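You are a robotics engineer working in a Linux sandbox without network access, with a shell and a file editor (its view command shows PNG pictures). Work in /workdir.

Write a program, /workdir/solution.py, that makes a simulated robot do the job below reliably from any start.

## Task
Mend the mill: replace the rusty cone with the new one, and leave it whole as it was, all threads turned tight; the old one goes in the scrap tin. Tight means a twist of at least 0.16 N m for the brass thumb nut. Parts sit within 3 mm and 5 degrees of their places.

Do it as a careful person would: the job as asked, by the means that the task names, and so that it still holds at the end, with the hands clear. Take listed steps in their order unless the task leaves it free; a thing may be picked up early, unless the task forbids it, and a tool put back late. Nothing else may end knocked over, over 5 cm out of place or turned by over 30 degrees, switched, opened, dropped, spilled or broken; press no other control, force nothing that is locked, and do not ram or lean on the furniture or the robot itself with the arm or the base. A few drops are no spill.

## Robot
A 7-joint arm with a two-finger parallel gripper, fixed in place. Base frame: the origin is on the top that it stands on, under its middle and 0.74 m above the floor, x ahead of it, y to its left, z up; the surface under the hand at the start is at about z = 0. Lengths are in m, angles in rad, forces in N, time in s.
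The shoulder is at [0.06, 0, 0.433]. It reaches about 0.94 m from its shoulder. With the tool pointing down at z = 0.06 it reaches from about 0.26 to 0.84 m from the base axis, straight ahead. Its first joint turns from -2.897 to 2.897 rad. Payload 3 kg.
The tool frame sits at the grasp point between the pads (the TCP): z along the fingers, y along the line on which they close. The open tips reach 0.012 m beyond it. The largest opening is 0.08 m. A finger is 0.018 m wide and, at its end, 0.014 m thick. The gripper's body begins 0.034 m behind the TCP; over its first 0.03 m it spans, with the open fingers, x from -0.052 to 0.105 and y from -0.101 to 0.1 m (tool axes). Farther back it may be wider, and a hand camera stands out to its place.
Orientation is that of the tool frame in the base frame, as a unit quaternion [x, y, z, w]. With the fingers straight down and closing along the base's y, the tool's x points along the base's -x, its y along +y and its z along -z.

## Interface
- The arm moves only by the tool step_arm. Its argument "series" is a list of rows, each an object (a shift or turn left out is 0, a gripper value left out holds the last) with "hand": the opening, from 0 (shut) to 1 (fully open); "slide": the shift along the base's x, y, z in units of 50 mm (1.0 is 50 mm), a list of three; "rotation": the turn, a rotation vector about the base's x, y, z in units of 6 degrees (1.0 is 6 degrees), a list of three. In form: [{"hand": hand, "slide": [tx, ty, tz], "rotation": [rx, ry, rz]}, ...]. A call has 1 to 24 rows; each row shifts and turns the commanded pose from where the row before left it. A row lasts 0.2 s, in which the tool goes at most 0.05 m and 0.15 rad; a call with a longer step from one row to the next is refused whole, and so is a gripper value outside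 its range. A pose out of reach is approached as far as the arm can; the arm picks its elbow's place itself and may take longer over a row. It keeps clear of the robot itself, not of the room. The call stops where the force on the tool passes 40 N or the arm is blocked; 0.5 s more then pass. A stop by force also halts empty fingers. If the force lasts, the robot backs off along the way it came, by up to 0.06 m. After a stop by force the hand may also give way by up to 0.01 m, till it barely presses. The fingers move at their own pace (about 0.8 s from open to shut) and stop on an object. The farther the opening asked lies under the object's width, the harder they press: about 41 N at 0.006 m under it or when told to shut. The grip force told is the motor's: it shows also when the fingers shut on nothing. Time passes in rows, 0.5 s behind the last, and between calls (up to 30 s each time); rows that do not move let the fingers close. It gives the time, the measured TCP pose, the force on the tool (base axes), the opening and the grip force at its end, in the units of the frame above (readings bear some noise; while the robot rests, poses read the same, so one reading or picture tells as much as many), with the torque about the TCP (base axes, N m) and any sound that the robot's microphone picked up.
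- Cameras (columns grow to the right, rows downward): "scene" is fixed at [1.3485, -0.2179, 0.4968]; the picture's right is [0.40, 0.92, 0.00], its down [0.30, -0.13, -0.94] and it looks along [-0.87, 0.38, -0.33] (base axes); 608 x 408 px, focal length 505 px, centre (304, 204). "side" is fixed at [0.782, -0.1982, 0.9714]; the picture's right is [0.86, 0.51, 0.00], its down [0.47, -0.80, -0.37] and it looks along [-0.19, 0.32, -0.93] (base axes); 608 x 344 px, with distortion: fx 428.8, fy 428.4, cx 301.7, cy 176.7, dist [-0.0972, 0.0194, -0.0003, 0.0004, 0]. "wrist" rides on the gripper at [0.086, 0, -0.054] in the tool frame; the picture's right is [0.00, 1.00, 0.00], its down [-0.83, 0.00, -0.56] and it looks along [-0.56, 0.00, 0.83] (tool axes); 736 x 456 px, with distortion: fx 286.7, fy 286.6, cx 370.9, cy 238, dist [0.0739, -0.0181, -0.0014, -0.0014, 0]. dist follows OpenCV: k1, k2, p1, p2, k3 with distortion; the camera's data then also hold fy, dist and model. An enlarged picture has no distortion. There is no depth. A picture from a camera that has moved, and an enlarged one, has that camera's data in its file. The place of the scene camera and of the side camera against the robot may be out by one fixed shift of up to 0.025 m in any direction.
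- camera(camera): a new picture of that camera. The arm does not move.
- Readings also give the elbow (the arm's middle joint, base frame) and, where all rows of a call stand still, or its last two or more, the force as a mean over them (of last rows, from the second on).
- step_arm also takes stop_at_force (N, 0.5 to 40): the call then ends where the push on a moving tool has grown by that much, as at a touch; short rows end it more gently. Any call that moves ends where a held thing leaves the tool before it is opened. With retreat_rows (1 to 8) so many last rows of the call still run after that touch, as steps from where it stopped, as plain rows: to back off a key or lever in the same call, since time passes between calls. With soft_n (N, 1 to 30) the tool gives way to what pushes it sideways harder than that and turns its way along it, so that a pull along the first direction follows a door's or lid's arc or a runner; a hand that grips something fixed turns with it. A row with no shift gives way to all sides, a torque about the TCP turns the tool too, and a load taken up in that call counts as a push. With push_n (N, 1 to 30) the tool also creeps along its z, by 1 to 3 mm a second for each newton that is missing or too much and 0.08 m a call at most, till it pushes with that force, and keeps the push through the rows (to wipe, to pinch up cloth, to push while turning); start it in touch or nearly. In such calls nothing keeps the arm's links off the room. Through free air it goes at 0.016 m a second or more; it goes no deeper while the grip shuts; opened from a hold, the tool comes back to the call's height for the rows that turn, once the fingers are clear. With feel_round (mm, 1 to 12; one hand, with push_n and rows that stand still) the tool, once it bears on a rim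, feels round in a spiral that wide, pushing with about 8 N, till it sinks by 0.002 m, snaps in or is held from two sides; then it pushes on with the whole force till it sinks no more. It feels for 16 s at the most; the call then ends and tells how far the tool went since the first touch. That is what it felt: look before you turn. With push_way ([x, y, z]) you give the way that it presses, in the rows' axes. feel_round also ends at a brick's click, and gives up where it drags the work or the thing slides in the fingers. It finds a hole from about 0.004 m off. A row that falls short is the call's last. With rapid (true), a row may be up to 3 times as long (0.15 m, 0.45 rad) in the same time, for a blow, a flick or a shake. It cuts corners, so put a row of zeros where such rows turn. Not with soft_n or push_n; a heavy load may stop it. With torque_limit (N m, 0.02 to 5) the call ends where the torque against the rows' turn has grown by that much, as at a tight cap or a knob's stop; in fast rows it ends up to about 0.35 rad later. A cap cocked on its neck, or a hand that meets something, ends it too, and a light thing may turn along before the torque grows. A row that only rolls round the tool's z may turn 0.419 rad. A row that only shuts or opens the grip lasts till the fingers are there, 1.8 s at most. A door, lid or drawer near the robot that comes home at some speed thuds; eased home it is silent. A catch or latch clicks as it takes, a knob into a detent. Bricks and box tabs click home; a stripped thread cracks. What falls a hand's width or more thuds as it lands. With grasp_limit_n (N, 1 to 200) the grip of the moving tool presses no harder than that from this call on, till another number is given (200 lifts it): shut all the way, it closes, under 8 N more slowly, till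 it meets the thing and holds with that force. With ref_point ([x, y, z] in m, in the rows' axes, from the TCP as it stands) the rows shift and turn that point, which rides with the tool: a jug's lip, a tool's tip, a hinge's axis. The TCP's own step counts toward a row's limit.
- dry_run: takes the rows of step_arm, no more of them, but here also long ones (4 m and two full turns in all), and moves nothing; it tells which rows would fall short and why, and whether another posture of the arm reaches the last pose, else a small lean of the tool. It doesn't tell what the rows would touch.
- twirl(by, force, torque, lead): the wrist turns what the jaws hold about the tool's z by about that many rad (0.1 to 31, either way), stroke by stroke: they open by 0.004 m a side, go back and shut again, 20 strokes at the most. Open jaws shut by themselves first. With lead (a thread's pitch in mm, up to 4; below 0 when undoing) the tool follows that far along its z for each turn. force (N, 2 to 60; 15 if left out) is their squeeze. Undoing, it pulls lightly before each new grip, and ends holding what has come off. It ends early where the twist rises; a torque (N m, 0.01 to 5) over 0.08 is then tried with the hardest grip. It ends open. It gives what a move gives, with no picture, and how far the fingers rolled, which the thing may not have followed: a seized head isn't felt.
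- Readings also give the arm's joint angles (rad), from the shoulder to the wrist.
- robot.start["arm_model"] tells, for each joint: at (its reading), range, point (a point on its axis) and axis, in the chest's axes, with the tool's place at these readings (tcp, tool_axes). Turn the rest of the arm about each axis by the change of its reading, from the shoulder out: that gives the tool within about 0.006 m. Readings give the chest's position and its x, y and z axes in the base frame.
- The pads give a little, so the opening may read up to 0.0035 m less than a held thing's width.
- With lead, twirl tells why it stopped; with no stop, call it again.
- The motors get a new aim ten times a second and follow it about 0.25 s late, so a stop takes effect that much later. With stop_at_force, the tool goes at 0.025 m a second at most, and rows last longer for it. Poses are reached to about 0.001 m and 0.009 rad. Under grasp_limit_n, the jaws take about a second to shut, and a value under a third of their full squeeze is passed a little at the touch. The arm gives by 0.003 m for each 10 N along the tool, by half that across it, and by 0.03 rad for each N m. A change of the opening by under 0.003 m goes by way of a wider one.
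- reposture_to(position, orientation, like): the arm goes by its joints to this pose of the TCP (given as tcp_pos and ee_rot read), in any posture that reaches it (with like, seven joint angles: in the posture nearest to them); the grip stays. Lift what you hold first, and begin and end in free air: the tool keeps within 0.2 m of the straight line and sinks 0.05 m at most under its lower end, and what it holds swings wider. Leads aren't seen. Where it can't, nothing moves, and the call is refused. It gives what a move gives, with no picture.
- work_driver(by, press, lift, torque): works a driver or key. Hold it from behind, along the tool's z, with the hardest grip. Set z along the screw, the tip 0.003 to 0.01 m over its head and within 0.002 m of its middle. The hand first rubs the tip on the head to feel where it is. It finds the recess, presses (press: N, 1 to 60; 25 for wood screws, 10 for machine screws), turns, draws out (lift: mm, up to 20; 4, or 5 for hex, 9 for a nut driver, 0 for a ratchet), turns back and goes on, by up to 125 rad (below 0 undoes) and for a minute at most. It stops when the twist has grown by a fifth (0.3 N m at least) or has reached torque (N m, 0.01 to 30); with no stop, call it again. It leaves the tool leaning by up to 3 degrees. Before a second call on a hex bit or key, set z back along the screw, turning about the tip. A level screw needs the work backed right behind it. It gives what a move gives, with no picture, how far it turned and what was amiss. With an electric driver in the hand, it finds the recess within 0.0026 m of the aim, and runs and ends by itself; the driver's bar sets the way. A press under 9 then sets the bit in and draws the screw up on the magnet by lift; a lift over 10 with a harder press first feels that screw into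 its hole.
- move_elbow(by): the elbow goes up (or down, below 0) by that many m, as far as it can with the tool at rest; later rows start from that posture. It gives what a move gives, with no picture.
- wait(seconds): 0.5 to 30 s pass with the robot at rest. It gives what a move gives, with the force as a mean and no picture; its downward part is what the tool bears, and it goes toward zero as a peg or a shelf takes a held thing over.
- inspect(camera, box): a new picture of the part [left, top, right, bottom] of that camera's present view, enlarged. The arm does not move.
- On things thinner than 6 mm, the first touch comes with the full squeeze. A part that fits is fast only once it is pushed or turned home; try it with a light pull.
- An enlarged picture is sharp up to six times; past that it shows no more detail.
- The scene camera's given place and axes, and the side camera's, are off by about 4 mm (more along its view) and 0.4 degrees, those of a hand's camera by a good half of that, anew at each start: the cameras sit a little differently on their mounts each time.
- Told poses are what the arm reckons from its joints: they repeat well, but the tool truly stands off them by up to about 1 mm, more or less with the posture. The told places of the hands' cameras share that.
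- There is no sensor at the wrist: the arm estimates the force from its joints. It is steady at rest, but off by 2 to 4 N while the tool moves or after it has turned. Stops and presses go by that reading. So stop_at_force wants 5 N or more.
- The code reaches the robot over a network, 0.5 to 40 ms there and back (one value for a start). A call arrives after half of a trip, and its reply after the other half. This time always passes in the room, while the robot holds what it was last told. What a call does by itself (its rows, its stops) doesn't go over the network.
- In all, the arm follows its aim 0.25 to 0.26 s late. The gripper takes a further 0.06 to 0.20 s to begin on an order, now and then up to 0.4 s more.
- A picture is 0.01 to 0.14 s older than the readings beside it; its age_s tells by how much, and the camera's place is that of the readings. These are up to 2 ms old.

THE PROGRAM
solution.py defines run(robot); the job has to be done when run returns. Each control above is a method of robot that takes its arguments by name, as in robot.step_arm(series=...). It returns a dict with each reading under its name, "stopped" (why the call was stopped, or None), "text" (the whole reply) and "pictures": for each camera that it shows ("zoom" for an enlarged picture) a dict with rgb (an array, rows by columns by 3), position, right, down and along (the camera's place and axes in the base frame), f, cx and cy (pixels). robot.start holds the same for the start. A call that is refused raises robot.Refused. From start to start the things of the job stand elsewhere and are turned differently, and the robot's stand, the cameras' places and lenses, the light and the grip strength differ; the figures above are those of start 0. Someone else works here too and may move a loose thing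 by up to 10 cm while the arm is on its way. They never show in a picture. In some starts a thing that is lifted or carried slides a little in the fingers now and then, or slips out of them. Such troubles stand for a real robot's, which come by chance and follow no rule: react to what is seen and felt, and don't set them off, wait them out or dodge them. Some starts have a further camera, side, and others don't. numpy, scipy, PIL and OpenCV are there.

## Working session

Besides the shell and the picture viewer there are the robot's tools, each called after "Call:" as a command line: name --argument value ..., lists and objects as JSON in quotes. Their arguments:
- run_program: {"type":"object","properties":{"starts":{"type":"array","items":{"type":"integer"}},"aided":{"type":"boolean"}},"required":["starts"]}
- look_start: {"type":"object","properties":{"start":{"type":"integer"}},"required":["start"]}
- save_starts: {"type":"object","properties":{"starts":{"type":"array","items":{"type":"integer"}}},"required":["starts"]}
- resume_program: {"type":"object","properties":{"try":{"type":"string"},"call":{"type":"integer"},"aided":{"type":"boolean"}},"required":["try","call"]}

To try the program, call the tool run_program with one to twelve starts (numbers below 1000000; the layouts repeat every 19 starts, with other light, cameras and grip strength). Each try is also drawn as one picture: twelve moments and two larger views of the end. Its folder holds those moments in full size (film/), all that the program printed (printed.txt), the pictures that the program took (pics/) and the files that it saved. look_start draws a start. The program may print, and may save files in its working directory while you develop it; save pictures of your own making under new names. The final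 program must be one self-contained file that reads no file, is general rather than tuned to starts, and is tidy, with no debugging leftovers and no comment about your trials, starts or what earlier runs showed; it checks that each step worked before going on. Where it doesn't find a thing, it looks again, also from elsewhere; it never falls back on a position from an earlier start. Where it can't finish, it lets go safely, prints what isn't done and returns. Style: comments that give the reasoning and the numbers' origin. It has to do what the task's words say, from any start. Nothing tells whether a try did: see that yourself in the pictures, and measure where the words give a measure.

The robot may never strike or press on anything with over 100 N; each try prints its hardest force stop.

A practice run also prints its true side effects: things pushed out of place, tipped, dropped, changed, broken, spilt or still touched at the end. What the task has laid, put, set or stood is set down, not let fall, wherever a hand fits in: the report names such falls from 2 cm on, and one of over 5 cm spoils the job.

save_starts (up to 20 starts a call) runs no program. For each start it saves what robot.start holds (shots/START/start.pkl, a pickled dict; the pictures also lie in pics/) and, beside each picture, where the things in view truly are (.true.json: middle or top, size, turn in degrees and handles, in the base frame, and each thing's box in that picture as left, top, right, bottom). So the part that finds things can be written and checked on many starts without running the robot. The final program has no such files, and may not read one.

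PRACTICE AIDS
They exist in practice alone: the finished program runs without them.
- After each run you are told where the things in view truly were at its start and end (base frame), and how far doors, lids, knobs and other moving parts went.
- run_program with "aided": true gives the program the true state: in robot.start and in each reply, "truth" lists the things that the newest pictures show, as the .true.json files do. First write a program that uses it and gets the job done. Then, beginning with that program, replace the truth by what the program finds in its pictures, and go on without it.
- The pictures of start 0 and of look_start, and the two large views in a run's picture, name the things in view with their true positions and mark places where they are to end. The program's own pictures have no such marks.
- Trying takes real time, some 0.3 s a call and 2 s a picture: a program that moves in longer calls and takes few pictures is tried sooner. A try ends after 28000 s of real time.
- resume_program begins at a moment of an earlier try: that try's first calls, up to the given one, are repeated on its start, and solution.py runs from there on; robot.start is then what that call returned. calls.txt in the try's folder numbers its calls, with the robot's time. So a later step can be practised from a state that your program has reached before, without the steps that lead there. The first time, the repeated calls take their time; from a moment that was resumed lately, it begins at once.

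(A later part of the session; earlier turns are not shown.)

Call:
run_program --starts '[7001,7002,7003,7004,7005,7006,7007,7008,7009,7010,7011,7012]'

```text
start 7001: the program ran to its end; ended at 711 s after 409 calls; force stops 1, the hardest at 40 N; side effects: none; picture: runs/066_start7001/film.png
truly, at the start (base frame, m): new cone middle [0.689, 0.083, 0.045], turned 46.0 degrees; brass hopper middle [0.55, 0.12, 0.117], turned 0.0 degrees; hopper lid middle [0.55, 0.12, 0.146], turned 0.0 degrees; mill crank middle [0.585, 0.12, 0.176], turned 0.0 degrees; brass thumb nut middle [0.55, 0.12, 0.182], turned 0.0 degrees; scrap top [0.835, 0.056, 0.004], turned -71.0 degrees
truly, at the end (base frame, m): new cone middle [0.55, 0.12, 0.128], turned 0.0 degrees; brass hopper middle [0.55, 0.119, 0.117], turned 1.0 degrees; hopper lid middle [0.55, 0.12, 0.146], turned 0.0 degrees; mill crank middle [0.585, 0.12, 0.176], turned 0.0 degrees; brass thumb nut middle [0.55, 0.12, 0.182], turned -179.0 degrees; rusty cone middle [0.809, 0.052, 0.049], turned -2.0 degrees; scrap top [0.835, 0.056, 0.004], turned -71.0 degrees; poppy mill leaflet middle [0.55, 0.369, 0.133], turned -14.0 degrees; scrap tin middle [0.835, 0.056, 0.015], turned -71.0 degrees
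looking for the hopper
The mill is mended, its nut is tight, and the rusty cone is in the tin.

start 7002: the program ran to its end; ended at 698 s after 390 calls; force stops 0; side effects: none; picture: runs/066_start7002/film.png
truly, at the start (base frame, m): new cone middle [0.431, -0.2, 0.045], turned -54.0 degrees; brass hopper middle [0.332, -0.233, 0.117], turned -45.0 degrees; hopper lid middle [0.332, -0.233, 0.146], turned -45.0 degrees; mill crank middle [0.357, -0.258, 0.176], turned -45.0 degrees; brass thumb nut middle [0.332, -0.233, 0.182], turned -45.0 degrees; scrap top [0.47, -0.395, 0.004], turned 133.0 degrees; poppy mill leaflet middle [0.594, -0.127, 0.133], turned -53.0 degrees; scrap tin middle [0.47, -0.395, 0.015], turned 133.0 degrees
truly, at the end (base frame, m): new cone middle [0.332, -0.233, 0.128], turned -135.0 degrees; brass hopper middle [0.332, -0.233, 0.117], turned -44.0 degrees; hopper lid middle [0.333, -0.233, 0.146], turned -40.0 degrees; mill crank middle [0.357, -0.258, 0.176], turned -45.0 degrees; brass thumb nut middle [0.332, -0.233, 0.182], turned 15.0 degrees; rusty cone middle [0.468, -0.395, 0.049], turned 122.0 degrees; scrap top [0.47, -0.395, 0.004], turned 133.0 degrees; poppy mill leaflet middle [0.594, -0.127, 0.133], turned -53.0 degrees; scrap tin middle [0.47, -0.395, 0.015], turned 133.0 degrees
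The mill is mended, its nut is tight, and the rusty cone is in the tin.

start 7003: the program ran to its end; ended at 717 s after 400 calls; force stops 0; side effects: none; picture: runs/066_start7003/film.png
truly, at the start (base frame, m): new cone middle [0.432, 0.011, 0.045], turned -58.0 degrees; brass hopper middle [0.45, 0.12, 0.117], turned 0.0 degrees; hopper lid middle [0.45, 0.12, 0.146], turned 0.0 degrees; mill crank middle [0.485, 0.12, 0.176], turned 0.0 degrees; brass thumb nut middle [0.45, 0.12, 0.182], turned 0.0 degrees; scrap top [0.698, 0.007, 0.004], turned -39.0 degrees; poppy mill leaflet middle [0.431, 0.338, 0.133], turned -12.0 degrees
truly, at the end (base frame, m): new cone middle [0.45, 0.12, 0.128], turned -90.0 degrees; brass hopper middle [0.45, 0.12, 0.117], turned 1.0 degrees; hopper lid middle [0.451, 0.12, 0.146], turned -2.0 degrees; mill crank middle [0.485, 0.12, 0.176], turned 0.0 degrees; brass thumb nut middle [0.45, 0.12, 0.182], turned -180.0 degrees; rusty cone middle [0.696, 0.007, 0.049], turned 47.0 degrees; scrap top [0.698, 0.007, 0.004], turned -39.0 degrees; poppy mill leaflet middle [0.431, 0.338, 0.133], turned -12.0 degrees; scrap tin middle [0.698, 0.007, 0.015], turned -39.0 degrees
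The mill is mended, its nut is tight, and the rusty cone is in the tin.

start 7004: the program ran to its end; ended at 657 s after 381 calls; force stops 0; side effects: none; picture: runs/066_start7004/film.png
truly, at the start (base frame, m): new cone middle [0.498, 0.441, 0.045], turned -77.0 degrees; brass hopper middle [0.445, 0.262, 0.117], turned 45.0 degrees; hopper lid middle [0.445, 0.262, 0.146], turned 45.0 degrees; mill crank middle [0.47, 0.287, 0.176], turned 45.0 degrees; brass thumb nut middle [0.445, 0.262, 0.182], turned 45.0 degrees; scrap top [0.651, 0.377, 0.004], turned 155.0 degrees
truly, at the end (base frame, m): new cone middle [0.445, 0.262, 0.128], turned -44.0 degrees; brass hopper middle [0.446, 0.262, 0.117], turned 46.0 degrees; hopper lid middle [0.445, 0.261, 0.146], turned 45.0 degrees; mill crank middle [0.47, 0.287, 0.176], turned 46.0 degrees; brass thumb nut middle [0.445, 0.262, 0.182], turned -105.0 degrees; rusty cone middle [0.649, 0.377, 0.049], turned -161.0 degrees; scrap top [0.651, 0.377, 0.004], turned 155.0 degrees; poppy mill leaflet middle [0.288, 0.483, 0.133], turned 52.0 degrees; scrap tin middle [0.651, 0.377, 0.015], turned 155.0 degrees
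The mill is mended, its nut is tight, and the rusty cone is in the tin.

start 7005: the program ran to its end; ended at 699 s after 391 calls; force stops 0; side effects: none; picture: runs/066_start7005/film.png
truly, at the start (base frame, m): new cone middle [0.347, 0.303, 0.045], turned 107.0 degrees; brass hopper middle [0.198, 0.368, 0.117], turned 45.0 degrees; hopper lid middle [0.198, 0.368, 0.146], turned 45.0 degrees; mill crank middle [0.223, 0.392, 0.176], turned 45.0 degrees; brass thumb nut middle [0.198, 0.368, 0.182], turned 45.0 degrees; scrap top [0.334, 0.502, 0.004], turned 45.0 degrees; poppy mill leaflet middle [0.11, 0.568, 0.133], turned 38.0 degrees
truly, at the end (base frame, m): new cone middle [0.198, 0.368, 0.128], turned 135.0 degrees; brass hopper middle [0.198, 0.367, 0.117], turned 45.0 degrees; hopper lid middle [0.198, 0.368, 0.146], turned 45.0 degrees; mill crank middle [0.223, 0.393, 0.176], turned 45.0 degrees; brass thumb nut middle [0.198, 0.368, 0.182], turned -135.0 degrees; rusty cone middle [0.324, 0.481, 0.049], turned -63.0 degrees; scrap top [0.334, 0.502, 0.004], turned 45.0 degrees; poppy mill leaflet middle [0.11, 0.568, 0.133], turned 38.0 degrees; scrap tin middle [0.334, 0.502, 0.015], turned 45.0 degrees
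The mill is mended, its nut is tight, and the rusty cone is in the tin.

start 7006: the program ran to its end; ended at 660 s after 373 calls; force stops 0; side effects: none; picture: runs/066_start7006/film.png
truly, at the start (base frame, m): new cone middle [0.386, 0.532, 0.045], turned 54.0 degrees; brass hopper middle [0.304, 0.403, 0.117], turned 45.0 degrees; hopper lid middle [0.304, 0.403, 0.146], turned 45.0 degrees; mill crank middle [0.329, 0.428, 0.176], turned 45.0 degrees; brass thumb nut middle [0.304, 0.403, 0.182], turned 45.0 degrees; scrap top [0.502, 0.625, 0.004], turned -63.0 degrees; poppy mill leaflet middle [0.094, 0.626, 0.133], turned 49.0 degrees
truly, at the end (base frame, m): new cone middle [0.304, 0.403, 0.128], turned 45.0 degrees; brass hopper middle [0.303, 0.403, 0.117], turned 46.0 degrees; hopper lid middle [0.304, 0.403, 0.146], turned 45.0 degrees; mill crank middle [0.329, 0.428, 0.176], turned 45.0 degrees; brass thumb nut middle [0.304, 0.403, 0.182], turned -134.0 degrees; rusty cone middle [0.502, 0.624, 0.049], turned -174.0 degrees; scrap top [0.502, 0.625, 0.004], turned -63.0 degrees; poppy mill leaflet middle [0.094, 0.626, 0.133], turned 49.0 degrees
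The mill is mended, its nut is tight, and the rusty cone is in the tin.

start 7007: the program ran to its end; ended at 734 s after 403 calls; force stops 0; side effects: none; picture: runs/066_start7007/film.png
truly, at the start (base frame, m): new cone middle [0.512, 0.266, 0.045], turned 125.0 degrees; brass hopper middle [0.375, 0.332, 0.117], turned 45.0 degrees; hopper lid middle [0.375, 0.332, 0.146], turned 45.0 degrees; mill crank middle [0.399, 0.357, 0.176], turned 45.0 degrees; brass thumb nut middle [0.375, 0.332, 0.182], turned 45.0 degrees; scrap top [0.547, 0.458, 0.004], turned -23.0 degrees; poppy mill leaflet middle [0.1, 0.448, 0.133], turned 29.0 degrees
truly, at the end (base frame, m): new cone middle [0.375, 0.332, 0.128], turned 134.0 degrees; brass hopper middle [0.375, 0.333, 0.117], turned 52.0 degrees; hopper lid middle [0.375, 0.333, 0.146], turned 47.0 degrees; mill crank middle [0.4, 0.357, 0.176], turned 44.0 degrees; brass thumb nut middle [0.375, 0.332, 0.182], turned 105.0 degrees; rusty cone middle [0.544, 0.457, 0.049], turned -151.0 degrees; scrap top [0.547, 0.458, 0.004], turned -23.0 degrees; poppy mill leaflet middle [0.1, 0.448, 0.133], turned 29.0 degrees; scrap tin middle [0.547, 0.458, 0.015], turned -23.0 degrees
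The mill is mended, its nut is tight, and the rusty cone is in the tin.

start 7008: the program ran to its end; ended at 683 s after 390 calls; force stops 0; side effects: none; picture: runs/066_start7008/film.png
truly, at the start (base frame, m): new cone middle [0.428, 0.548, 0.045], turned -124.0 degrees; brass hopper middle [0.375, 0.332, 0.117], turned 45.0 degrees; hopper lid middle [0.375, 0.332, 0.146], turned 45.0 degrees; mill crank middle [0.399, 0.357, 0.176], turned 45.0 degrees; brass thumb nut middle [0.375, 0.332, 0.182], turned 45.0 degrees; scrap top [0.551, 0.499, 0.004], turned -45.0 degrees; scrap tin middle [0.551, 0.499, 0.015], turned -45.0 degrees
truly, at the end (base frame, m): new cone middle [0.375, 0.333, 0.128], turned -46.0 degrees; brass hopper middle [0.374, 0.333, 0.117], turned 46.0 degrees; hopper lid middle [0.375, 0.333, 0.146], turned 44.0 degrees; mill crank middle [0.4, 0.357, 0.176], turned 44.0 degrees; brass thumb nut middle [0.375, 0.332, 0.182], turned -118.0 degrees; rusty cone middle [0.552, 0.498, 0.049], turned -148.0 degrees; scrap top [0.551, 0.499, 0.004], turned -45.0 degrees; poppy mill leaflet middle [0.252, 0.628, 0.133], turned 56.0 degrees; scrap tin middle [0.551, 0.499, 0.015], turned -45.0 degrees
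The mill is mended, its nut is tight, and the rusty cone is in the tin.

start 7009: the program ran to its end; ended at 803 s after 449 calls; force stops 0; side effects: none; picture: runs/066_start7009/film.png
truly, at the start (base frame, m): new cone middle [0.495, 0.493, 0.045], turned -76.0 degrees; brass hopper middle [0.339, 0.438, 0.117], turned 45.0 degrees; hopper lid middle [0.339, 0.438, 0.146], turned 45.0 degrees; mill crank middle [0.364, 0.463, 0.176], turned 45.0 degrees; brass thumb nut middle [0.339, 0.438, 0.182], turned 45.0 degrees; scrap top [0.521, 0.719, 0.004], turned 49.0 degrees; poppy mill leaflet middle [0.149, 0.593, 0.133], turned 44.0 degrees
truly, at the end (base frame, m): new cone middle [0.339, 0.438, 0.128], turned -45.0 degrees; brass hopper middle [0.34, 0.438, 0.117], turned 47.0 degrees; hopper lid middle [0.339, 0.438, 0.146], turned 45.0 degrees; mill crank middle [0.364, 0.463, 0.176], turned 45.0 degrees; brass thumb nut middle [0.339, 0.438, 0.182], turned 107.0 degrees; rusty cone middle [0.51, 0.699, 0.049], turned -77.0 degrees; scrap top [0.521, 0.719, 0.004], turned 49.0 degrees; poppy mill leaflet middle [0.149, 0.593, 0.133], turned 44.0 degrees
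looking for the lid
The mill is mended, its nut is tight, and the rusty cone is in the tin.

start 7010: the program ran to its end; ended at 56 s after 41 calls; force stops 0; side effects: none; picture: runs/066_start7010/film.png
truly, at the start (base frame, m): new cone middle [0.318, 0.576, 0.045], turned -136.0 degrees; brass hopper middle [0.269, 0.438, 0.117], turned 45.0 degrees; hopper lid middle [0.269, 0.438, 0.146], turned 45.0 degrees; mill crank middle [0.293, 0.463, 0.176], turned 45.0 degrees; brass thumb nut middle [0.269, 0.438, 0.182], turned 45.0 degrees; scrap top [0.48, 0.582, 0.004], turned 36.0 degrees
truly, at the end (base frame, m): new cone middle [0.318, 0.576, 0.045], turned -136.0 degrees; brass hopper middle [0.269, 0.438, 0.117], turned 45.0 degrees; hopper lid middle [0.269, 0.438, 0.146], turned 45.0 degrees; mill crank middle [0.293, 0.463, 0.176], turned 45.0 degrees; brass thumb nut middle [0.269, 0.438, 0.182], turned 45.0 degrees; scrap top [0.48, 0.582, 0.004], turned 36.0 degrees; poppy mill leaflet middle [0.148, 0.626, 0.133], turned 52.0 degrees; scrap tin middle [0.48, 0.582, 0.015], turned 36.0 degrees
Stopped: the mill could not be measured. Not done: finding the mill, the tin and the new cone; taking off the nut, the crank, the lid and the hopper; putting the rusty cone in the tin; fitting the new cone, the hopper, the lid and the crank; screwing the nut on; tightening the nut.

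start 7011: the program ran to its end; ended at 696 s after 392 calls; force stops 0; side effects: none; picture: runs/066_start7011/film.png
truly, at the start (base frame, m): new cone middle [0.715, 0.081, 0.045], turned -3.0 degrees; brass hopper middle [0.55, 0.12, 0.117], turned 0.0 degrees; hopper lid middle [0.55, 0.12, 0.146], turned 0.0 degrees; mill crank middle [0.585, 0.12, 0.176], turned 0.0 degrees; brass thumb nut middle [0.55, 0.12, 0.182], turned 0.0 degrees; scrap top [0.792, 0.193, 0.004], turned 0.0 degrees
truly, at the end (base frame, m): new cone middle [0.55, 0.119, 0.128], turned -1.0 degrees; brass hopper middle [0.55, 0.12, 0.117], turned 0.0 degrees; hopper lid middle [0.551, 0.12, 0.146], turned -1.0 degrees; mill crank middle [0.585, 0.119, 0.176], turned -1.0 degrees; brass thumb nut middle [0.55, 0.12, 0.182], turned 180.0 degrees; rusty cone middle [0.767, 0.186, 0.049], turned 96.0 degrees; scrap top [0.792, 0.193, 0.004], turned 0.0 degrees; poppy mill leaflet middle [0.635, 0.398, 0.133], turned 0.0 degrees; scrap tin middle [0.792, 0.193, 0.015], turned 0.0 degrees
The mill is mended, its nut is tight, and the rusty cone is in the tin.

start 7012: the program ran to its end; ended at 178 s after 117 calls; force stops 0; side effects: none; picture: runs/066_start7012/film.png
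truly, at the start (base frame, m): new cone middle [0.686, 0.104, 0.045], turned 143.0 degrees; brass hopper middle [0.5, 0.12, 0.117], turned 0.0 degrees; hopper lid middle [0.5, 0.12, 0.146], turned 0.0 degrees; mill crank middle [0.535, 0.12, 0.176], turned 0.0 degrees; brass thumb nut middle [0.5, 0.12, 0.182], turned 0.0 degrees; scrap top [0.748, 0.241, 0.004], turned 4.0 degrees; poppy mill leaflet middle [0.383, 0.38, 0.133], turned 8.0 degrees
truly, at the end (base frame, m): new cone middle [0.686, 0.104, 0.045], turned 143.0 degrees; brass hopper middle [0.5, 0.12, 0.117], turned 0.0 degrees; hopper lid middle [0.5, 0.12, 0.146], turned 0.0 degrees; mill crank middle [0.535, 0.12, 0.176], turned 0.0 degrees; brass thumb nut middle [0.5, 0.12, 0.182], turned 0.0 degrees; scrap top [0.748, 0.241, 0.004], turned 4.0 degrees; scrap tin middle [0.748, 0.241, 0.015], turned 4.0 degrees
looking for the tin
Stopped: the tin was not found in a pose in which it can be taken. Not done: finding the mill, the tin and the new cone; taking off the nut, the crank, the lid and the hopper; putting the rusty cone in the tin; fitting the new cone, the hopper, the lid and the crank; screwing the nut on; tightening the nut.
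```

```bash
cd /workdir && ls runs/066_start7010 runs/066_start7010/pics runs/066_start7012/pics | head -150; cat runs/066_start7010/calls.txt | cut -c1-200 | tail -20; cat src/c_picture.py src/f_eyes.py
```

```text
runs/066_start7010:
calls.txt
film
film.png
pics
printed.txt
solution.py

runs/066_start7010/pics:
000_scene.json
000_scene.png
000_side.json
000_side.png
000_wrist.json
000_wrist.png
001_wrist.json
001_wrist.png
004_wrist.json
004_wrist.png
006_wrist.json
006_wrist.png
009_wrist.json
009_wrist.png
014_zoom.json
014_zoom.png
016_zoom.json
016_zoom.png
019_zoom.json
019_zoom.png
025_wrist.json
025_wrist.png
027_wrist.json
027_wrist.png
030_wrist.json
030_wrist.png
034_zoom.json
034_zoom.png
036_zoom.json
036_zoom.png
042_zoom.json
042_zoom.png
045_zoom.json
045_zoom.png
047_zoom.json
047_zoom.png

runs/066_start7012/pics:
000_scene.json
000_scene.png
000_side.json
000_side.png
000_wrist.json
000_wrist.png
001_wrist.json
001_wrist.png
004_wrist.json
004_wrist.png
006_wrist.json
006_wrist.png
009_wrist.json
009_wrist.png
016_zoom.json
016_zoom.png
019_zoom.json
019_zoom.png
021_zoom.json
021_zoom.png
027_wrist.json
027_wrist.png
029_wrist.json
029_wrist.png
032_wrist.json
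032_wrist.png
041_zoom.json
041_zoom.png
043_zoom.json
043_zoom.png
045_zoom.json
045_zoom.png
049_zoom.json
049_zoom.png
051_zoom.json
051_zoom.png
056_zoom.json
056_zoom.png
058_zoom.json
058_zoom.png
061_zoom.json
061_zoom.png
068_zoom.json
068_zoom.png
070_zoom.json
070_zoom.png
073_zoom.json
073_zoom.png
079_zoom.json
079_zoom.png
082_zoom.json
082_zoom.png
084_zoom.json
084_zoom.png
091_zoom.json
091_zoom.png
093_zoom.json
093_zoom.png
095_zoom.json
095_zoom.png
101_zoom.json
101_zoom.png
103_zoom.json
103_zoom.png
106_zoom.json
106_zoom.png
114_zoom.json
114_zoom.png
117_zoom.json
117_zoom.png
119_zoom.json
119_zoom.png
124_zoom.json
124_zoom.png
126_zoom.json
126_zoom.png
128_zoom.json
128_zoom.png
134_zoom.json
134_zoom.png
137_zoom.json
137_zoom.png
139_zoom.json
139_zoom.png
22 27.8 s step_arm
23 27.8 s camera
24 30.1 s step_arm
25 30.1 s camera
26 35.9 s step_arm
27 39.0 s step_arm
28 39.1 s inspect
29 40.7 s step_arm
30 40.8 s inspect
31 43.3 s step_arm
32 44.4 s step_arm
33 45.5 s step_arm
34 47.8 s step_arm
35 47.9 s inspect
36 50.2 s step_arm
37 50.2 s inspect
38 52.5 s step_arm
39 52.5 s inspect
40 53.7 s step_arm
41 56.0 s step_arm


# ---------------------------------------------------------------------------------------------
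# Pictures
# ---------------------------------------------------------------------------------------------

class Picture:
    """A picture with its camera's data."""

    def __init__(self, data):
        self.rgb = np.asarray(data["rgb"])[:, :, :3].astype(np.float32)
        self.position = np.array(data["position"], float)
        self.axes = np.array([data["right"], data["down"], data["along"]], float).T
        self.focal = np.array([data["f"], data.get("fy", data["f"])], float)
        self.centre = np.array([data["cx"], data["cy"]], float)
        self.dist = np.array(data.get("dist", np.zeros(5)), float)
        self.size = np.array(self.rgb.shape[1::-1])
        self.told, self.blurs = (self.position, self.axes), {0: self.rgb}

    def correct(self, error):
        """Put the camera off its told pose by a shift and a turn in its own axes."""
        position, axes = self.told
        self.position, self.axes = position + axes @ error[:3], axes @ turn(error[3:])
        return self

    def blurred(self, width):
        if width not in self.blurs:
            self.blurs[width] = cv2.GaussianBlur(self.rgb, (0, 0), width)
        return self.blurs[width]

    def pixel(self, points):
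        """Where points of the room show; far outside the picture for those the lens can't see."""
        local = (np.asarray(points, float) - self.position) @ self.axes
        depth = np.maximum(local[..., 2], 1e-6)
        x, y = np.clip(local[..., 0] / depth, -9, 9), np.clip(local[..., 1] / depth, -9, 9)
        k1, k2, p1, p2, k3 = self.dist
        r2 = x * x + y * y
        k = 1 + r2 * (k1 + r2 * (k2 + r2 * k3))
        bent = np.stack([x * k + 2 * p1 * x * y + p2 * (r2 + 2 * x * x),
                         y * k + 2 * p2 * x * y + p1 * (r2 + 2 * y * y)], -1)
        # The picture's corners lie near r2 = 2.3; far beyond them the lens model folds back.
        return np.where((r2 < 2.5)[..., None], bent * self.focal + self.centre, -1e4)

    def sample(self, points, blur=0):
        """Colours at points of the room (rows x columns x 3); NaN where the picture doesn't show them."""
        pixel = self.pixel(points).astype(np.float32)
        return cv2.remap(self.blurred(blur), pixel[..., 0], pixel[..., 1], cv2.INTER_LINEAR, borderValue=(np.nan,) * 3)

    def blank(self, points):
        """Forget the part of the picture that the convex body spanned by `points` hides."""
        pixel = self.pixel(points)
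        pixel = pixel[pixel[:, 0] > -1e4]
        if len(pixel) > 2:
            cv2.fillConvexPoly(self.rgb, cv2.convexHull(np.round(pixel).astype(np.int32)), (np.nan,) * 3)
        self.blurs = {0: self.rgb}


def ring(centre, radius, count=24):
    """Points of a level circle."""
    angle = np.arange(count) * 2 * np.pi / count
    return np.asarray(centre) + radius * np.stack([np.cos(angle), np.sin(angle), 0 * angle], -1)


def grid(centre, reach, step, z=0.0):
    """Level square of points round `centre`; the first index runs along x."""
    line = np.arange(-round(reach / step), round(reach / step) + 1) * step
    return np.stack(np.broadcast_arrays(centre[0] + line[:, None], centre[1] + line, z), -1)


# ---------------------------------------------------------------------------------------------
# The wrist camera
# ---------------------------------------------------------------------------------------------

FOUND = 0.55        # share of a part's edges that must show for it to count as seen

# A finger's tip and its upper part, each between two layers (z in the tool frame, inner y, outer y from the pad).
FINGER = ((0.012, 0.0, 0.014), (-0.009, 0.0, 0.015)), ((-0.009, 0.002, 0.016), (-0.04, 0.006, 0.03))


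def level(foot, yaw):
    """Pose of a level part, shifted by x[0], x[1] and turned by x[2] if that is given."""
    return lambda x: (foot + [x[0], x[1], 0], turn(UP * (yaw + sum(x[2:]))))


class Eyes:
    """Pictures of the wrist camera, corrected for the way it truly sits on its mount."""

    def __init__(self, robot, arm):
        self.robot, self.arm = robot, arm
        self.error = np.zeros(6)        # shift and turn of the camera, in its own axes
        # One whole picture tells the lens and its told place on the hand, by which enlargements are aimed.
        self.lens = Picture(robot.camera(camera="wrist")["pictures"]["wrist"])
        self.offset = self.lens.axes.T @ (self.lens.position - arm.p)
        self.mount = arm.R.T @ self.lens.axes

    def develop(self, data):
        """The picture with its camera's place corrected, and without the fingers."""
        arm, picture = self.arm, Picture(data)
        # The camera's told place and the TCP's disagree by up to 1 mm. What counts is where things are to the TCP.
        picture.told = arm.p + picture.axes @ self.offset, picture.axes
        picture.correct(self.error)
        for side in (-1, 1):
            for layers in FINGER:
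                corners = [(x, side * (arm.gap / 2 + y), z) for z, *span in layers for y in span for x in (-0.01, 0.01)]
                picture.blank(arm.p + np.array(corners) @ arm.R.T)
        return picture

    def look(self):
        return self.develop(self.robot.camera(camera="wrist")["pictures"]["wrist"])

    def zoom(self, points, margin, finest=4500):
        """An enlarged picture of the points and `margin` metres round them."""
        lens = self.lens
        lens.axes = self.arm.R @ self.mount
        lens.position = self.arm.p + lens.axes @ self.offset
        pixel = np.clip(lens.pixel(points), 0, lens.size)
        scale = lens.focal[0] / np.linalg.norm(np.mean(points, 0) - lens.position)
        # Up to five times and `finest` px/m: more only stretches the edges that the fits look for.
        part = np.max((np.ptp(pixel, axis=0) + 2 * margin * scale) / lens.size)
        half = lens.size / 2 * np.clip(part, max(0.2, scale / finest), 1)
        middle = np.clip((pixel.min(0) + pixel.max(0)) / 2, half, lens.size - half)
        box = [int(round(side)) for side in np.r_[middle - half, middle + half]]
        return self.develop(self.robot.inspect(camera="wrist", box=box)["pictures"]["zoom"])

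    def calibrate(self, views, nut, lid):
        """Find the camera's error and the mill's axis from views of the nut and the lid; None if they don't fit.

        As the hand turns about the mill, a camera error turns with it and the mill does not.
        """
        found = []
        for picture in views:
            shift, share = fit(picture, LID_EDGES, lambda x: (lid + x, np.eye(3)), [0.008, 0.008, 0.0])
            nudge, nut_share = fit(picture, NUT_TOP, level(nut + shift, 0), [0.003, 0.003])
            for index, edges, foot, good in ((0, LID_EDGES, lid + shift, share > 0.45),
                                             (1, NUT_TOP, nut + shift + at(nudge, 0), nut_share > 0.45)):
                if good:
                    shown, normal = edges.seen(picture, foot, np.eye(3))
                    pixel, real = trace(picture, foot + shown.points, normal, shown.cue, 3)
                    found.append((picture, index, shown.points[real], normal[real], pixel[real]))
        if min(sum(index == kind for _, index, *_ in found) for kind in (0, 1)) < len(views) - 1:
            return None

        def misses(x):
            feet = lid + at(x[6:8], 0), nut + at(x[8:10], 0)
            return np.concatenate([np.sum((picture.correct(x[:6]).pixel(feet[index] + points) - pixel) * normal, 1)
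                                   for picture, index, points, normal, pixel in found])

        # The mount is out by some 3 mm and 0.25 degrees, and the mill's place is left free.
        # An edge point is trusted to 2.5 px; those that are far off lose their weight round by round.
        spread, x, weights = np.array([0.003] * 3 + [deg(0.25)] * 3 + [0.05] * 4), np.zeros(10), 1.0
        for _ in range(4):
            x = least_squares(lambda y: np.r_[0.4 * weights * misses(y), y / spread], x, x_scale=1e-3).x
            weights = 1 / np.sqrt(1 + misses(x) ** 2)
        if np.median(np.abs(misses(x))) > 1.0:
            return None
        self.error = x[:6]
        return nut[:2] + x[8:10]

    def check(self, part, span):
        """Enlarge a level part within `span` of where it is taken to be. If it is there, note its exact pose."""
        picture = self.zoom(part.foot + part.edges.points @ turn(UP * part.yaw).T, span + 0.008)
        x, share = fit(picture, part.edges, level(part.foot, part.yaw), [span, span] + [0.12] * bool(part.turns))
        self.share = share  # dev
        if share >= FOUND:
            part.foot, part.yaw = part.foot + at(x, 0), part.yaw + sum(x[2:])
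        return share >= FOUND


def best_yaw(pictures, edges, foot, low=0.0, high=2 * np.pi):
    """The turn about its foot, from low to high, at which a part's edges fit the pictures best."""
    yaws, scores = np.arange(low, high, deg(1)), []
    for yaw in yaws:
        axes, score = turn(UP * yaw), 0.0
        for picture in pictures:
            shown, normal = edges.seen(picture, foot, axes)
            if len(normal):
                pixel = picture.pixel(foot + shown.points @ axes.T)[None]
                score += np.sum(np.clip(contrast(picture.blurred(1.6), pixel, normal, shown.cue), -10, 40))
        scores.append(score)
    return yaws[ndimage.gaussian_filter1d(scores, 1.5, mode="wrap").argmax()]
```

```bash
cd /workdir && cat src/d_fit.py; ls dev; cat dev/off.py
```

```text
# ---------------------------------------------------------------------------------------------
# Fitting a part's edges to a picture
# ---------------------------------------------------------------------------------------------

# What tells an edge's inside from its outside, as weights of red, green and blue. ANY takes each change.
BLUE, BRASS, STEEL, DARK, ANY = (-0.7, 0, 0.7), (0.7, 0, -0.7), (-0.9, 0, 0.4), (-0.58,) * 3, (0, 0, 0)


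class Edges:
    """Points along edges of a part, in its own frame (origin under its middle, z along its axis)."""

    def __init__(self, points, outward, cue, side):
        self.points, self.outward, self.cue, self.side = points, outward, cue, side

    @classmethod
    def circle(cls, z, radius, cue, side=0, count=48):
        """`side` 1 is an edge that shows where the wall faces the camera, -1 where it faces away."""
        outward = ring(np.zeros(3), 1.0, count)
        return cls(outward * radius + UP * z, outward, np.tile(cue, (count, 1)), np.full(count, side))

    @classmethod
    def line(cls, start, end, cue, side=0, count=10):
        """The part's inside lies to the left of the way from start to end."""
        outward = np.cross(np.subtract(end, start), UP)
        outward = np.tile(outward / np.linalg.norm(outward), (count, 1))
        return cls(np.linspace(start, end, count), outward, np.tile(cue, (count, 1)), np.full(count, side))

    def fields(self):
        return self.points, self.outward, self.cue, self.side

    def __add__(self, other):
        return Edges(*map(np.concatenate, zip(self.fields(), other.fields())))

    def __getitem__(self, chosen):
        return Edges(*(field[chosen] for field in self.fields()))

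    def posed(self, shift, axes, eye):
        """The same edges, turned about the upright and shifted. Unlike a Shape's, they are alike for every `eye`."""
        return Edges(shift + self.points @ axes.T, self.outward @ axes.T, self.cue, self.side)

    def seen(self, picture, foot, axes):
        """Those that show in the picture with the part at that pose, and their outward normals in it."""
        points, outward = foot + self.points @ axes.T, self.outward @ axes.T
        pixel = picture.pixel(points)
        along = picture.pixel(points + 1e-4 * np.cross(axes[:, 2], outward)) - pixel
        normal = along[:, ::-1] * [1, -1] / (np.linalg.norm(along, axis=1)[:, None] + 1e-9)
        normal *= np.sign(np.sum(normal * (picture.pixel(points + 1e-4 * outward) - pixel), 1))[:, None]
        shown = np.isfinite(picture.sample(points[None])[0, :, 0])
        shown &= self.side * np.sum(outward * (picture.position - points), 1) >= 0
        return self[shown], normal[shown]


class Shape:
    """A part as convex bodies (cue, points), whose outline is known however it lies.

    tilts: the ways in which it comes to rest, in degrees.  rights: from up to this tilt it falls upright.
    top, underside: the circles (cue, height, radius) that mark these faces.
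    """

    def __init__(self, tilts, rights, bodies, top=(), underside=()):
        self.tilts, self.rights, self.bodies = tilts, deg(rights), bodies
        self.marks = {1: top, -1: underside}
        self.points = np.vstack([points for _, points in bodies])
        self.middle = self.points.mean(0)
        self.round = np.linalg.norm(self.middle[:2]) < 0.001

    def resting(self, axes):
        """The shift that lays it, so turned, on the ground with its middle over the origin."""
        return -at(axes @ self.middle, (self.points @ axes[2]).min())

    def posed(self, shift, axes, eye):
        """Its outline and its marks as seen from `eye`, a point every 4 mm."""
        view = np.linalg.svd((shift - eye)[None])[2]        # the line of sight and two directions across it

        def flat(points):
            local = (points - eye) @ view.T
            return (local[:, 1:] / np.abs(local[:, :1])).astype(np.float32)

        bodies = [shift + points @ axes.T for _, points in self.bodies]
        outlines = [body[cv2.convexHull(flat(body), returnPoints=False)[:, 0]] for body in bodies]
        loops = [(cue, loop, [flat(other) for other in outlines if other is not loop])
                 for (cue, _), loop in zip(self.bodies, outlines)]
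        facing = axes[:, 2] @ (eye - shift) / np.linalg.norm(eye - shift)
        for cue, z, radius in self.marks[np.sign(facing)] if abs(facing) > 0.35 else ():    # not seen edge on
            loops.append((cue, shift + ring(UP * z, radius) @ axes.T, []))
        found = []
        for cue, loop, others in loops:
            sides = np.roll(loop, -1, 0) - loop
            ends = np.cumsum(np.r_[0, np.linalg.norm(np.cross(sides, view[0]), axis=1)])
            lengths = np.linspace(0, ends[-1], max(int(ends[-1] / 0.004), 12), endpoint=False) + 1e-6
            side = np.searchsorted(ends, lengths) - 1
            points = loop[side] + sides[side] * ((lengths - ends[side]) / np.diff(ends)[side])[:, None]
            normals = np.cross(sides[side], points - eye)
            normals /= np.linalg.norm(normals, axis=1)[:, None]
            normals *= np.sign(np.sum(normals * (points - loop.mean(0)), 1))[:, None]
            # A body's outline is the part's only where no other of its bodies lies just outside.
            for point, normal, spot in zip(points, normals, flat(points + 0.001 * normals)):
                if all(cv2.pointPolygonTest(other, spot.tolist(), False) < 0 for other in others):
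                    found.append((point, normal, cue))
        points, outward, cues = np.array(found).transpose(1, 0, 2)
        outward = outward * [1, 1, 0] / np.linalg.norm(outward[:, :2], axis=1)[:, None]
        return Edges(points, outward, cues, np.zeros(len(points)))


def contrast(rgb, pixel, normal, cue):
    """Change of colour across an edge at these pixels, in grey levels over 3 px."""
    def colour(where):
        where = where.astype(np.float32)
        return cv2.remap(rgb, where[..., 0], where[..., 1], cv2.INTER_LINEAR, borderValue=(np.nan,) * 3)
    step = np.nan_to_num(colour(pixel - 1.5 * normal) - colour(pixel + 1.5 * normal))
    return np.where(cue.any(-1), np.sum(step * cue, -1), np.linalg.norm(step, axis=-1))


def trace(picture, points, normal, cue, reach):
    """The pixel of the strongest edge within `reach` px across each point, and whether it is a real one."""
    offsets = np.arange(-reach, reach + 0.1, 0.5)
    pixel = picture.pixel(points)
    profile = contrast(picture.blurred(1.0), pixel + offsets[:, None, None] * normal, normal, cue)
    best = np.clip(profile.argmax(0), 1, len(offsets) - 2)
    before, peak, after = (profile[best + shift, np.arange(len(points))] for shift in (-1, 0, 1))
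    real = (peak > 7) & (peak >= before) & (peak >= after)      # grain stays under 7 grey levels
    between = 0.25 * (after - before) / np.maximum(2 * peak - before - after, 1e-6)
    return pixel + (offsets[best] + np.clip(between, -0.5, 0.5))[:, None] * normal, real


def fit(picture, edges, pose, spans):
    """Fit pose(x) = (foot, axes) to the picture: x is searched over +-spans, then refined.

    Gives x and the share of the edge points that lie on an edge of the picture.
    """
    x = np.zeros(len(spans))
    shown, normal = edges.seen(picture, *pose(x))
    if len(normal) < 12:
        return x, 0.0

    def pixel(x):
        foot, axes = pose(x)
        return picture.pixel(foot + shown.points @ axes.T)

    # Over a few millimetres each pixel moves in step with x, so one slope serves the whole search.
    # Its steps move the edges by 3 px, the width over which `contrast` responds.
    slope = np.array([(pixel(move) - pixel(-move)) / 2e-4 for move in 1e-4 * np.eye(len(x))])
    steps = 3 / (np.percentile(np.abs(np.sum(slope * normal, 2)), 90, axis=1) + 1e-9)
    counts = np.minimum(np.round(spans / steps), 40).astype(int)
    trials = (np.indices(2 * counts + 1).reshape(len(x), -1).T - counts) * spans / np.maximum(counts, 1)
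    start, scores = pixel(x), []
    for batch in np.array_split(trials, len(trials) // 4000 + 1):
        across = contrast(picture.blurred(1.6), start + np.tensordot(batch, slope, 1), normal, shown.cue)
        scores.append(np.clip(across, -10, 25).mean(1))     # capped, so that many fair edges beat a few glints
    x = trials[np.concatenate(scores).argmax()]

    for reach in (5, 3, 2.5):       # px: each round looks for the edges nearer to the last fit
        foot, axes = pose(x)
        shown, normal = edges.seen(picture, foot, axes)
        if len(normal) < 12:
            return x, 0.0
        found, real = trace(picture, foot + shown.points @ axes.T, normal, shown.cue, reach)

        def misses(x):
            return np.where(real, np.sum((pixel(x) - found) * normal, 1), 0)

        x = least_squares(lambda y: np.r_[misses(y), 0.1 * (y - x) / steps], x, loss="cauchy", x_scale=steps).x
    return x, np.mean(real & (np.abs(misses(x)) < 2))


def refine(pictures, shape, foot, axes):
    """Fit a shape's whole pose to several pictures. Gives the share of its outline found, its foot and its axes."""
    middle, spread = shape.middle, np.array([0.003] * 3 + [0.1] * 3)        # the coarse search is about that far out
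    for reach in (10, 8, 5, 3, 3):
        found, centre = [], foot + axes @ middle
        for picture in pictures:
            outline = shape.posed(foot - centre, axes, picture.position - centre)
            shown, normal = outline.seen(picture, centre, np.eye(3))
            if len(normal) > 8:
                pixel, real = trace(picture, centre + shown.points, normal, shown.cue, reach)
                found.append((picture, shown.points, normal, pixel, real))
        if len(found) < 2:
            return 0.0, foot, axes
        real = np.concatenate([view[-1] for view in found])

        def misses(x):
            place, turned = centre + x[:3], turn(x[3:])
            return real * np.concatenate([np.sum((picture.pixel(place + points @ turned.T) - pixel) * normal, 1)
                                          for picture, points, normal, pixel, _ in found])

        x = least_squares(lambda y: np.r_[misses(y), y / spread], np.zeros(6),
                          loss="cauchy", f_scale=reach / 3, x_scale=spread).x
        axes = turn(x[3:]) @ axes
        foot = centre + x[:3] - axes @ middle
    return np.mean(real & (np.abs(misses(x)) < 2)), foot, axes


def sightings(pictures, model, poses, centre, reach, step, cap, least=0.4, count=2):
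    """The best separate places (foot, axes) within `reach` of `centre` for a model in one of the poses (shift, axes).

    The score is the mean contrast of its edges, in all pictures that show most of them, as a share of `cap`.
    """
    places, border = grid(centre, reach, step, centre[2]), int(0.11 / step)     # no model reaches farther out
    size = len(places)
    total, views = np.zeros((2, len(poses), size, size), np.float32)
    for picture in pictures:
        layers, toward = {}, (picture.position - places).astype(np.float32)
        for index, pose in enumerate(poses):
            edges, score, number = model.posed(*pose, picture.position - centre), 0, 0
            for point, outward, cue, side in zip(*edges.fields()):
                # Seen from straight above at an edge's own height, moving the part only shifts that edge.
                height = round(point[2] / step) * step
                if height not in layers:
                    layer = grid(centre, (size // 2 + border) * step, step, centre[2] + height)
                    layers[height] = picture.sample(layer, 0.7)
                (i, j), (k, m) = np.round(point[:2] / step + [-outward[:2], outward[:2]]).astype(int) + border
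                change = layers[height][i:i + size, j:j + size] - layers[height][k:k + size, m:m + size]
                change = change @ cue.astype(np.float32) if cue.any() else np.linalg.norm(change, axis=-1)
                shown = np.isfinite(change)
                if side:
                    shown &= side * (toward @ outward.astype(np.float32)) > 0
                score, number = score + np.where(shown, np.clip(change / cap, -0.5, 1), 0), number + shown
            enough = number >= 0.6 * np.sum(1 - np.abs(edges.side) / 2)
            total[index] += np.where(enough, score / np.maximum(number, 1), 0)
            views[index] += enough
    scores = total / (views + 0.1)
    best, which = scores.max(0), scores.argmax(0)
    peaks = np.argwhere((best == ndimage.maximum_filter(best, 9)) & (best > least))
    tops = sorted(map(tuple, peaks), key=lambda top: -best[top])
    return [(places[top] + poses[which[top]][0], poses[which[top]][1]) for top in tops[:count]]


def upright(turns):
    """Poses of a standing part, 10 degrees apart, of which `turns` look alike (0: all)."""
    return [(np.zeros(3), turn(UP * yaw)) for yaw in np.arange(36 // (turns or 36)) * deg(10)]


def locate(pictures, shape, centre, reach, sink):
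    """The poses (share found, foot, axes) that a part which may lean or lie has near `centre`, the likeliest first.

    None of them reaches more than `sink` below the centre's height.
    """
    found = []
    for tilt in shape.tilts:
        turned = [axes @ turn(deg(tilt)) for _, axes in upright(0 if shape.round and tilt[1] in (0, 180) else 1)]
        poses = [(shape.resting(axes), axes) for axes in turned]
        for pose in sightings(pictures, shape, poses, centre, reach, step=0.003, cap=30, least=0.25):
            found.append(refine(pictures, shape, *pose))
    # Seen from above, a part looks much the same either way up; but the wrong way up it sinks into the ground.
    found = [pose for pose in found if pose[1][2] + (shape.points @ pose[2][2]).min() > centre[2] - sink]
    return sorted(found, key=lambda pose: -pose[0])
base.py
dbg.py
e1.py
e10.py
e11.py
e12.py
e13.py
e14.py
e15.py
e16.py
e17.py
e18.py
e19.py
e2.py
e20.py
e21.py
e22.py
e23.py
e24.py
e25.py
e26.py
e27.py
e28.py
e29.py
e3.py
e30.py
e31.py
e4.py
e5.py
e6.py
e7.py
e8.py
e9.py
geo.py
mc.py
off.py
p.py
pk.py
plan.py
rec.py
sum.py
t4204.py
t_self.py
tail.py
why.py
import sys, json, glob, re, pickle, os
def src(*names):
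    g = {}
    exec(compile(''.join(open('/workdir/src/%s.py' % n).read() for n in names), 'src', 'exec'), g); return g
import numpy as np, cv2
np.set_printoptions(precision=4, suppress=True, linewidth=190)
def data(path):
    c = json.load(open(path.replace('.png', '.json'))); c['rgb'] = cv2.imread(path)[:, :, ::-1].copy(); return c
def truths(s):
    th = {}
    for f in glob.glob(f'/workdir/shots/{s%19}/pics/*.true.json'):
        for t in json.load(open(f))['things']: th[t['name']] = t
    return th
def start(s): return pickle.load(open(f'/workdir/shots/{s%19}/start.pkl', 'rb'))
def tagged(run):
    """pictures of a survey run by tag"""
    files = sorted(f for f in glob.glob(run + '/pics/*.png') if 'scene' not in f and 'side' not in f and '/000_' not in f)
    tags = [l.split()[1] for l in open(run + '/log.txt') if l.startswith('PIC')]
    out = {}
    for f, t in zip(files, tags): out.setdefault(t, []).append(f)
    return out
RUNS = sorted(glob.glob('/workdir/runs/01[78]_start*'), key=lambda r: int(r.split('start')[-1]))
def num(r): return int(r.split('start')[-1])
def sheet(tiles, cols, out='/workdir/m.png', scale=1):
    tiles = [np.clip(t, 0, 255).astype(np.uint8) if t.ndim == 3 else np.dstack([np.clip(t, 0, 255).astype(np.uint8)] * 3) for t in tiles]
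    h = max(t.shape[0] for t in tiles); w = max(t.shape[1] for t in tiles)
    tiles = [np.pad(t, ((0, h - t.shape[0] + 2), (0, w - t.shape[1] + 2), (0, 0))) for t in tiles]
    while len(tiles) % cols: tiles.append(0 * tiles[0])
    im = np.vstack([np.hstack(tiles[i:i + cols]) for i in range(0, len(tiles), cols)])[:, :, ::-1]
    if scale != 1: im = cv2.resize(im, None, fx=scale, fy=scale, interpolation=cv2.INTER_AREA if scale < 1 else cv2.INTER_LINEAR)
    cv2.imwrite(out, im)
```

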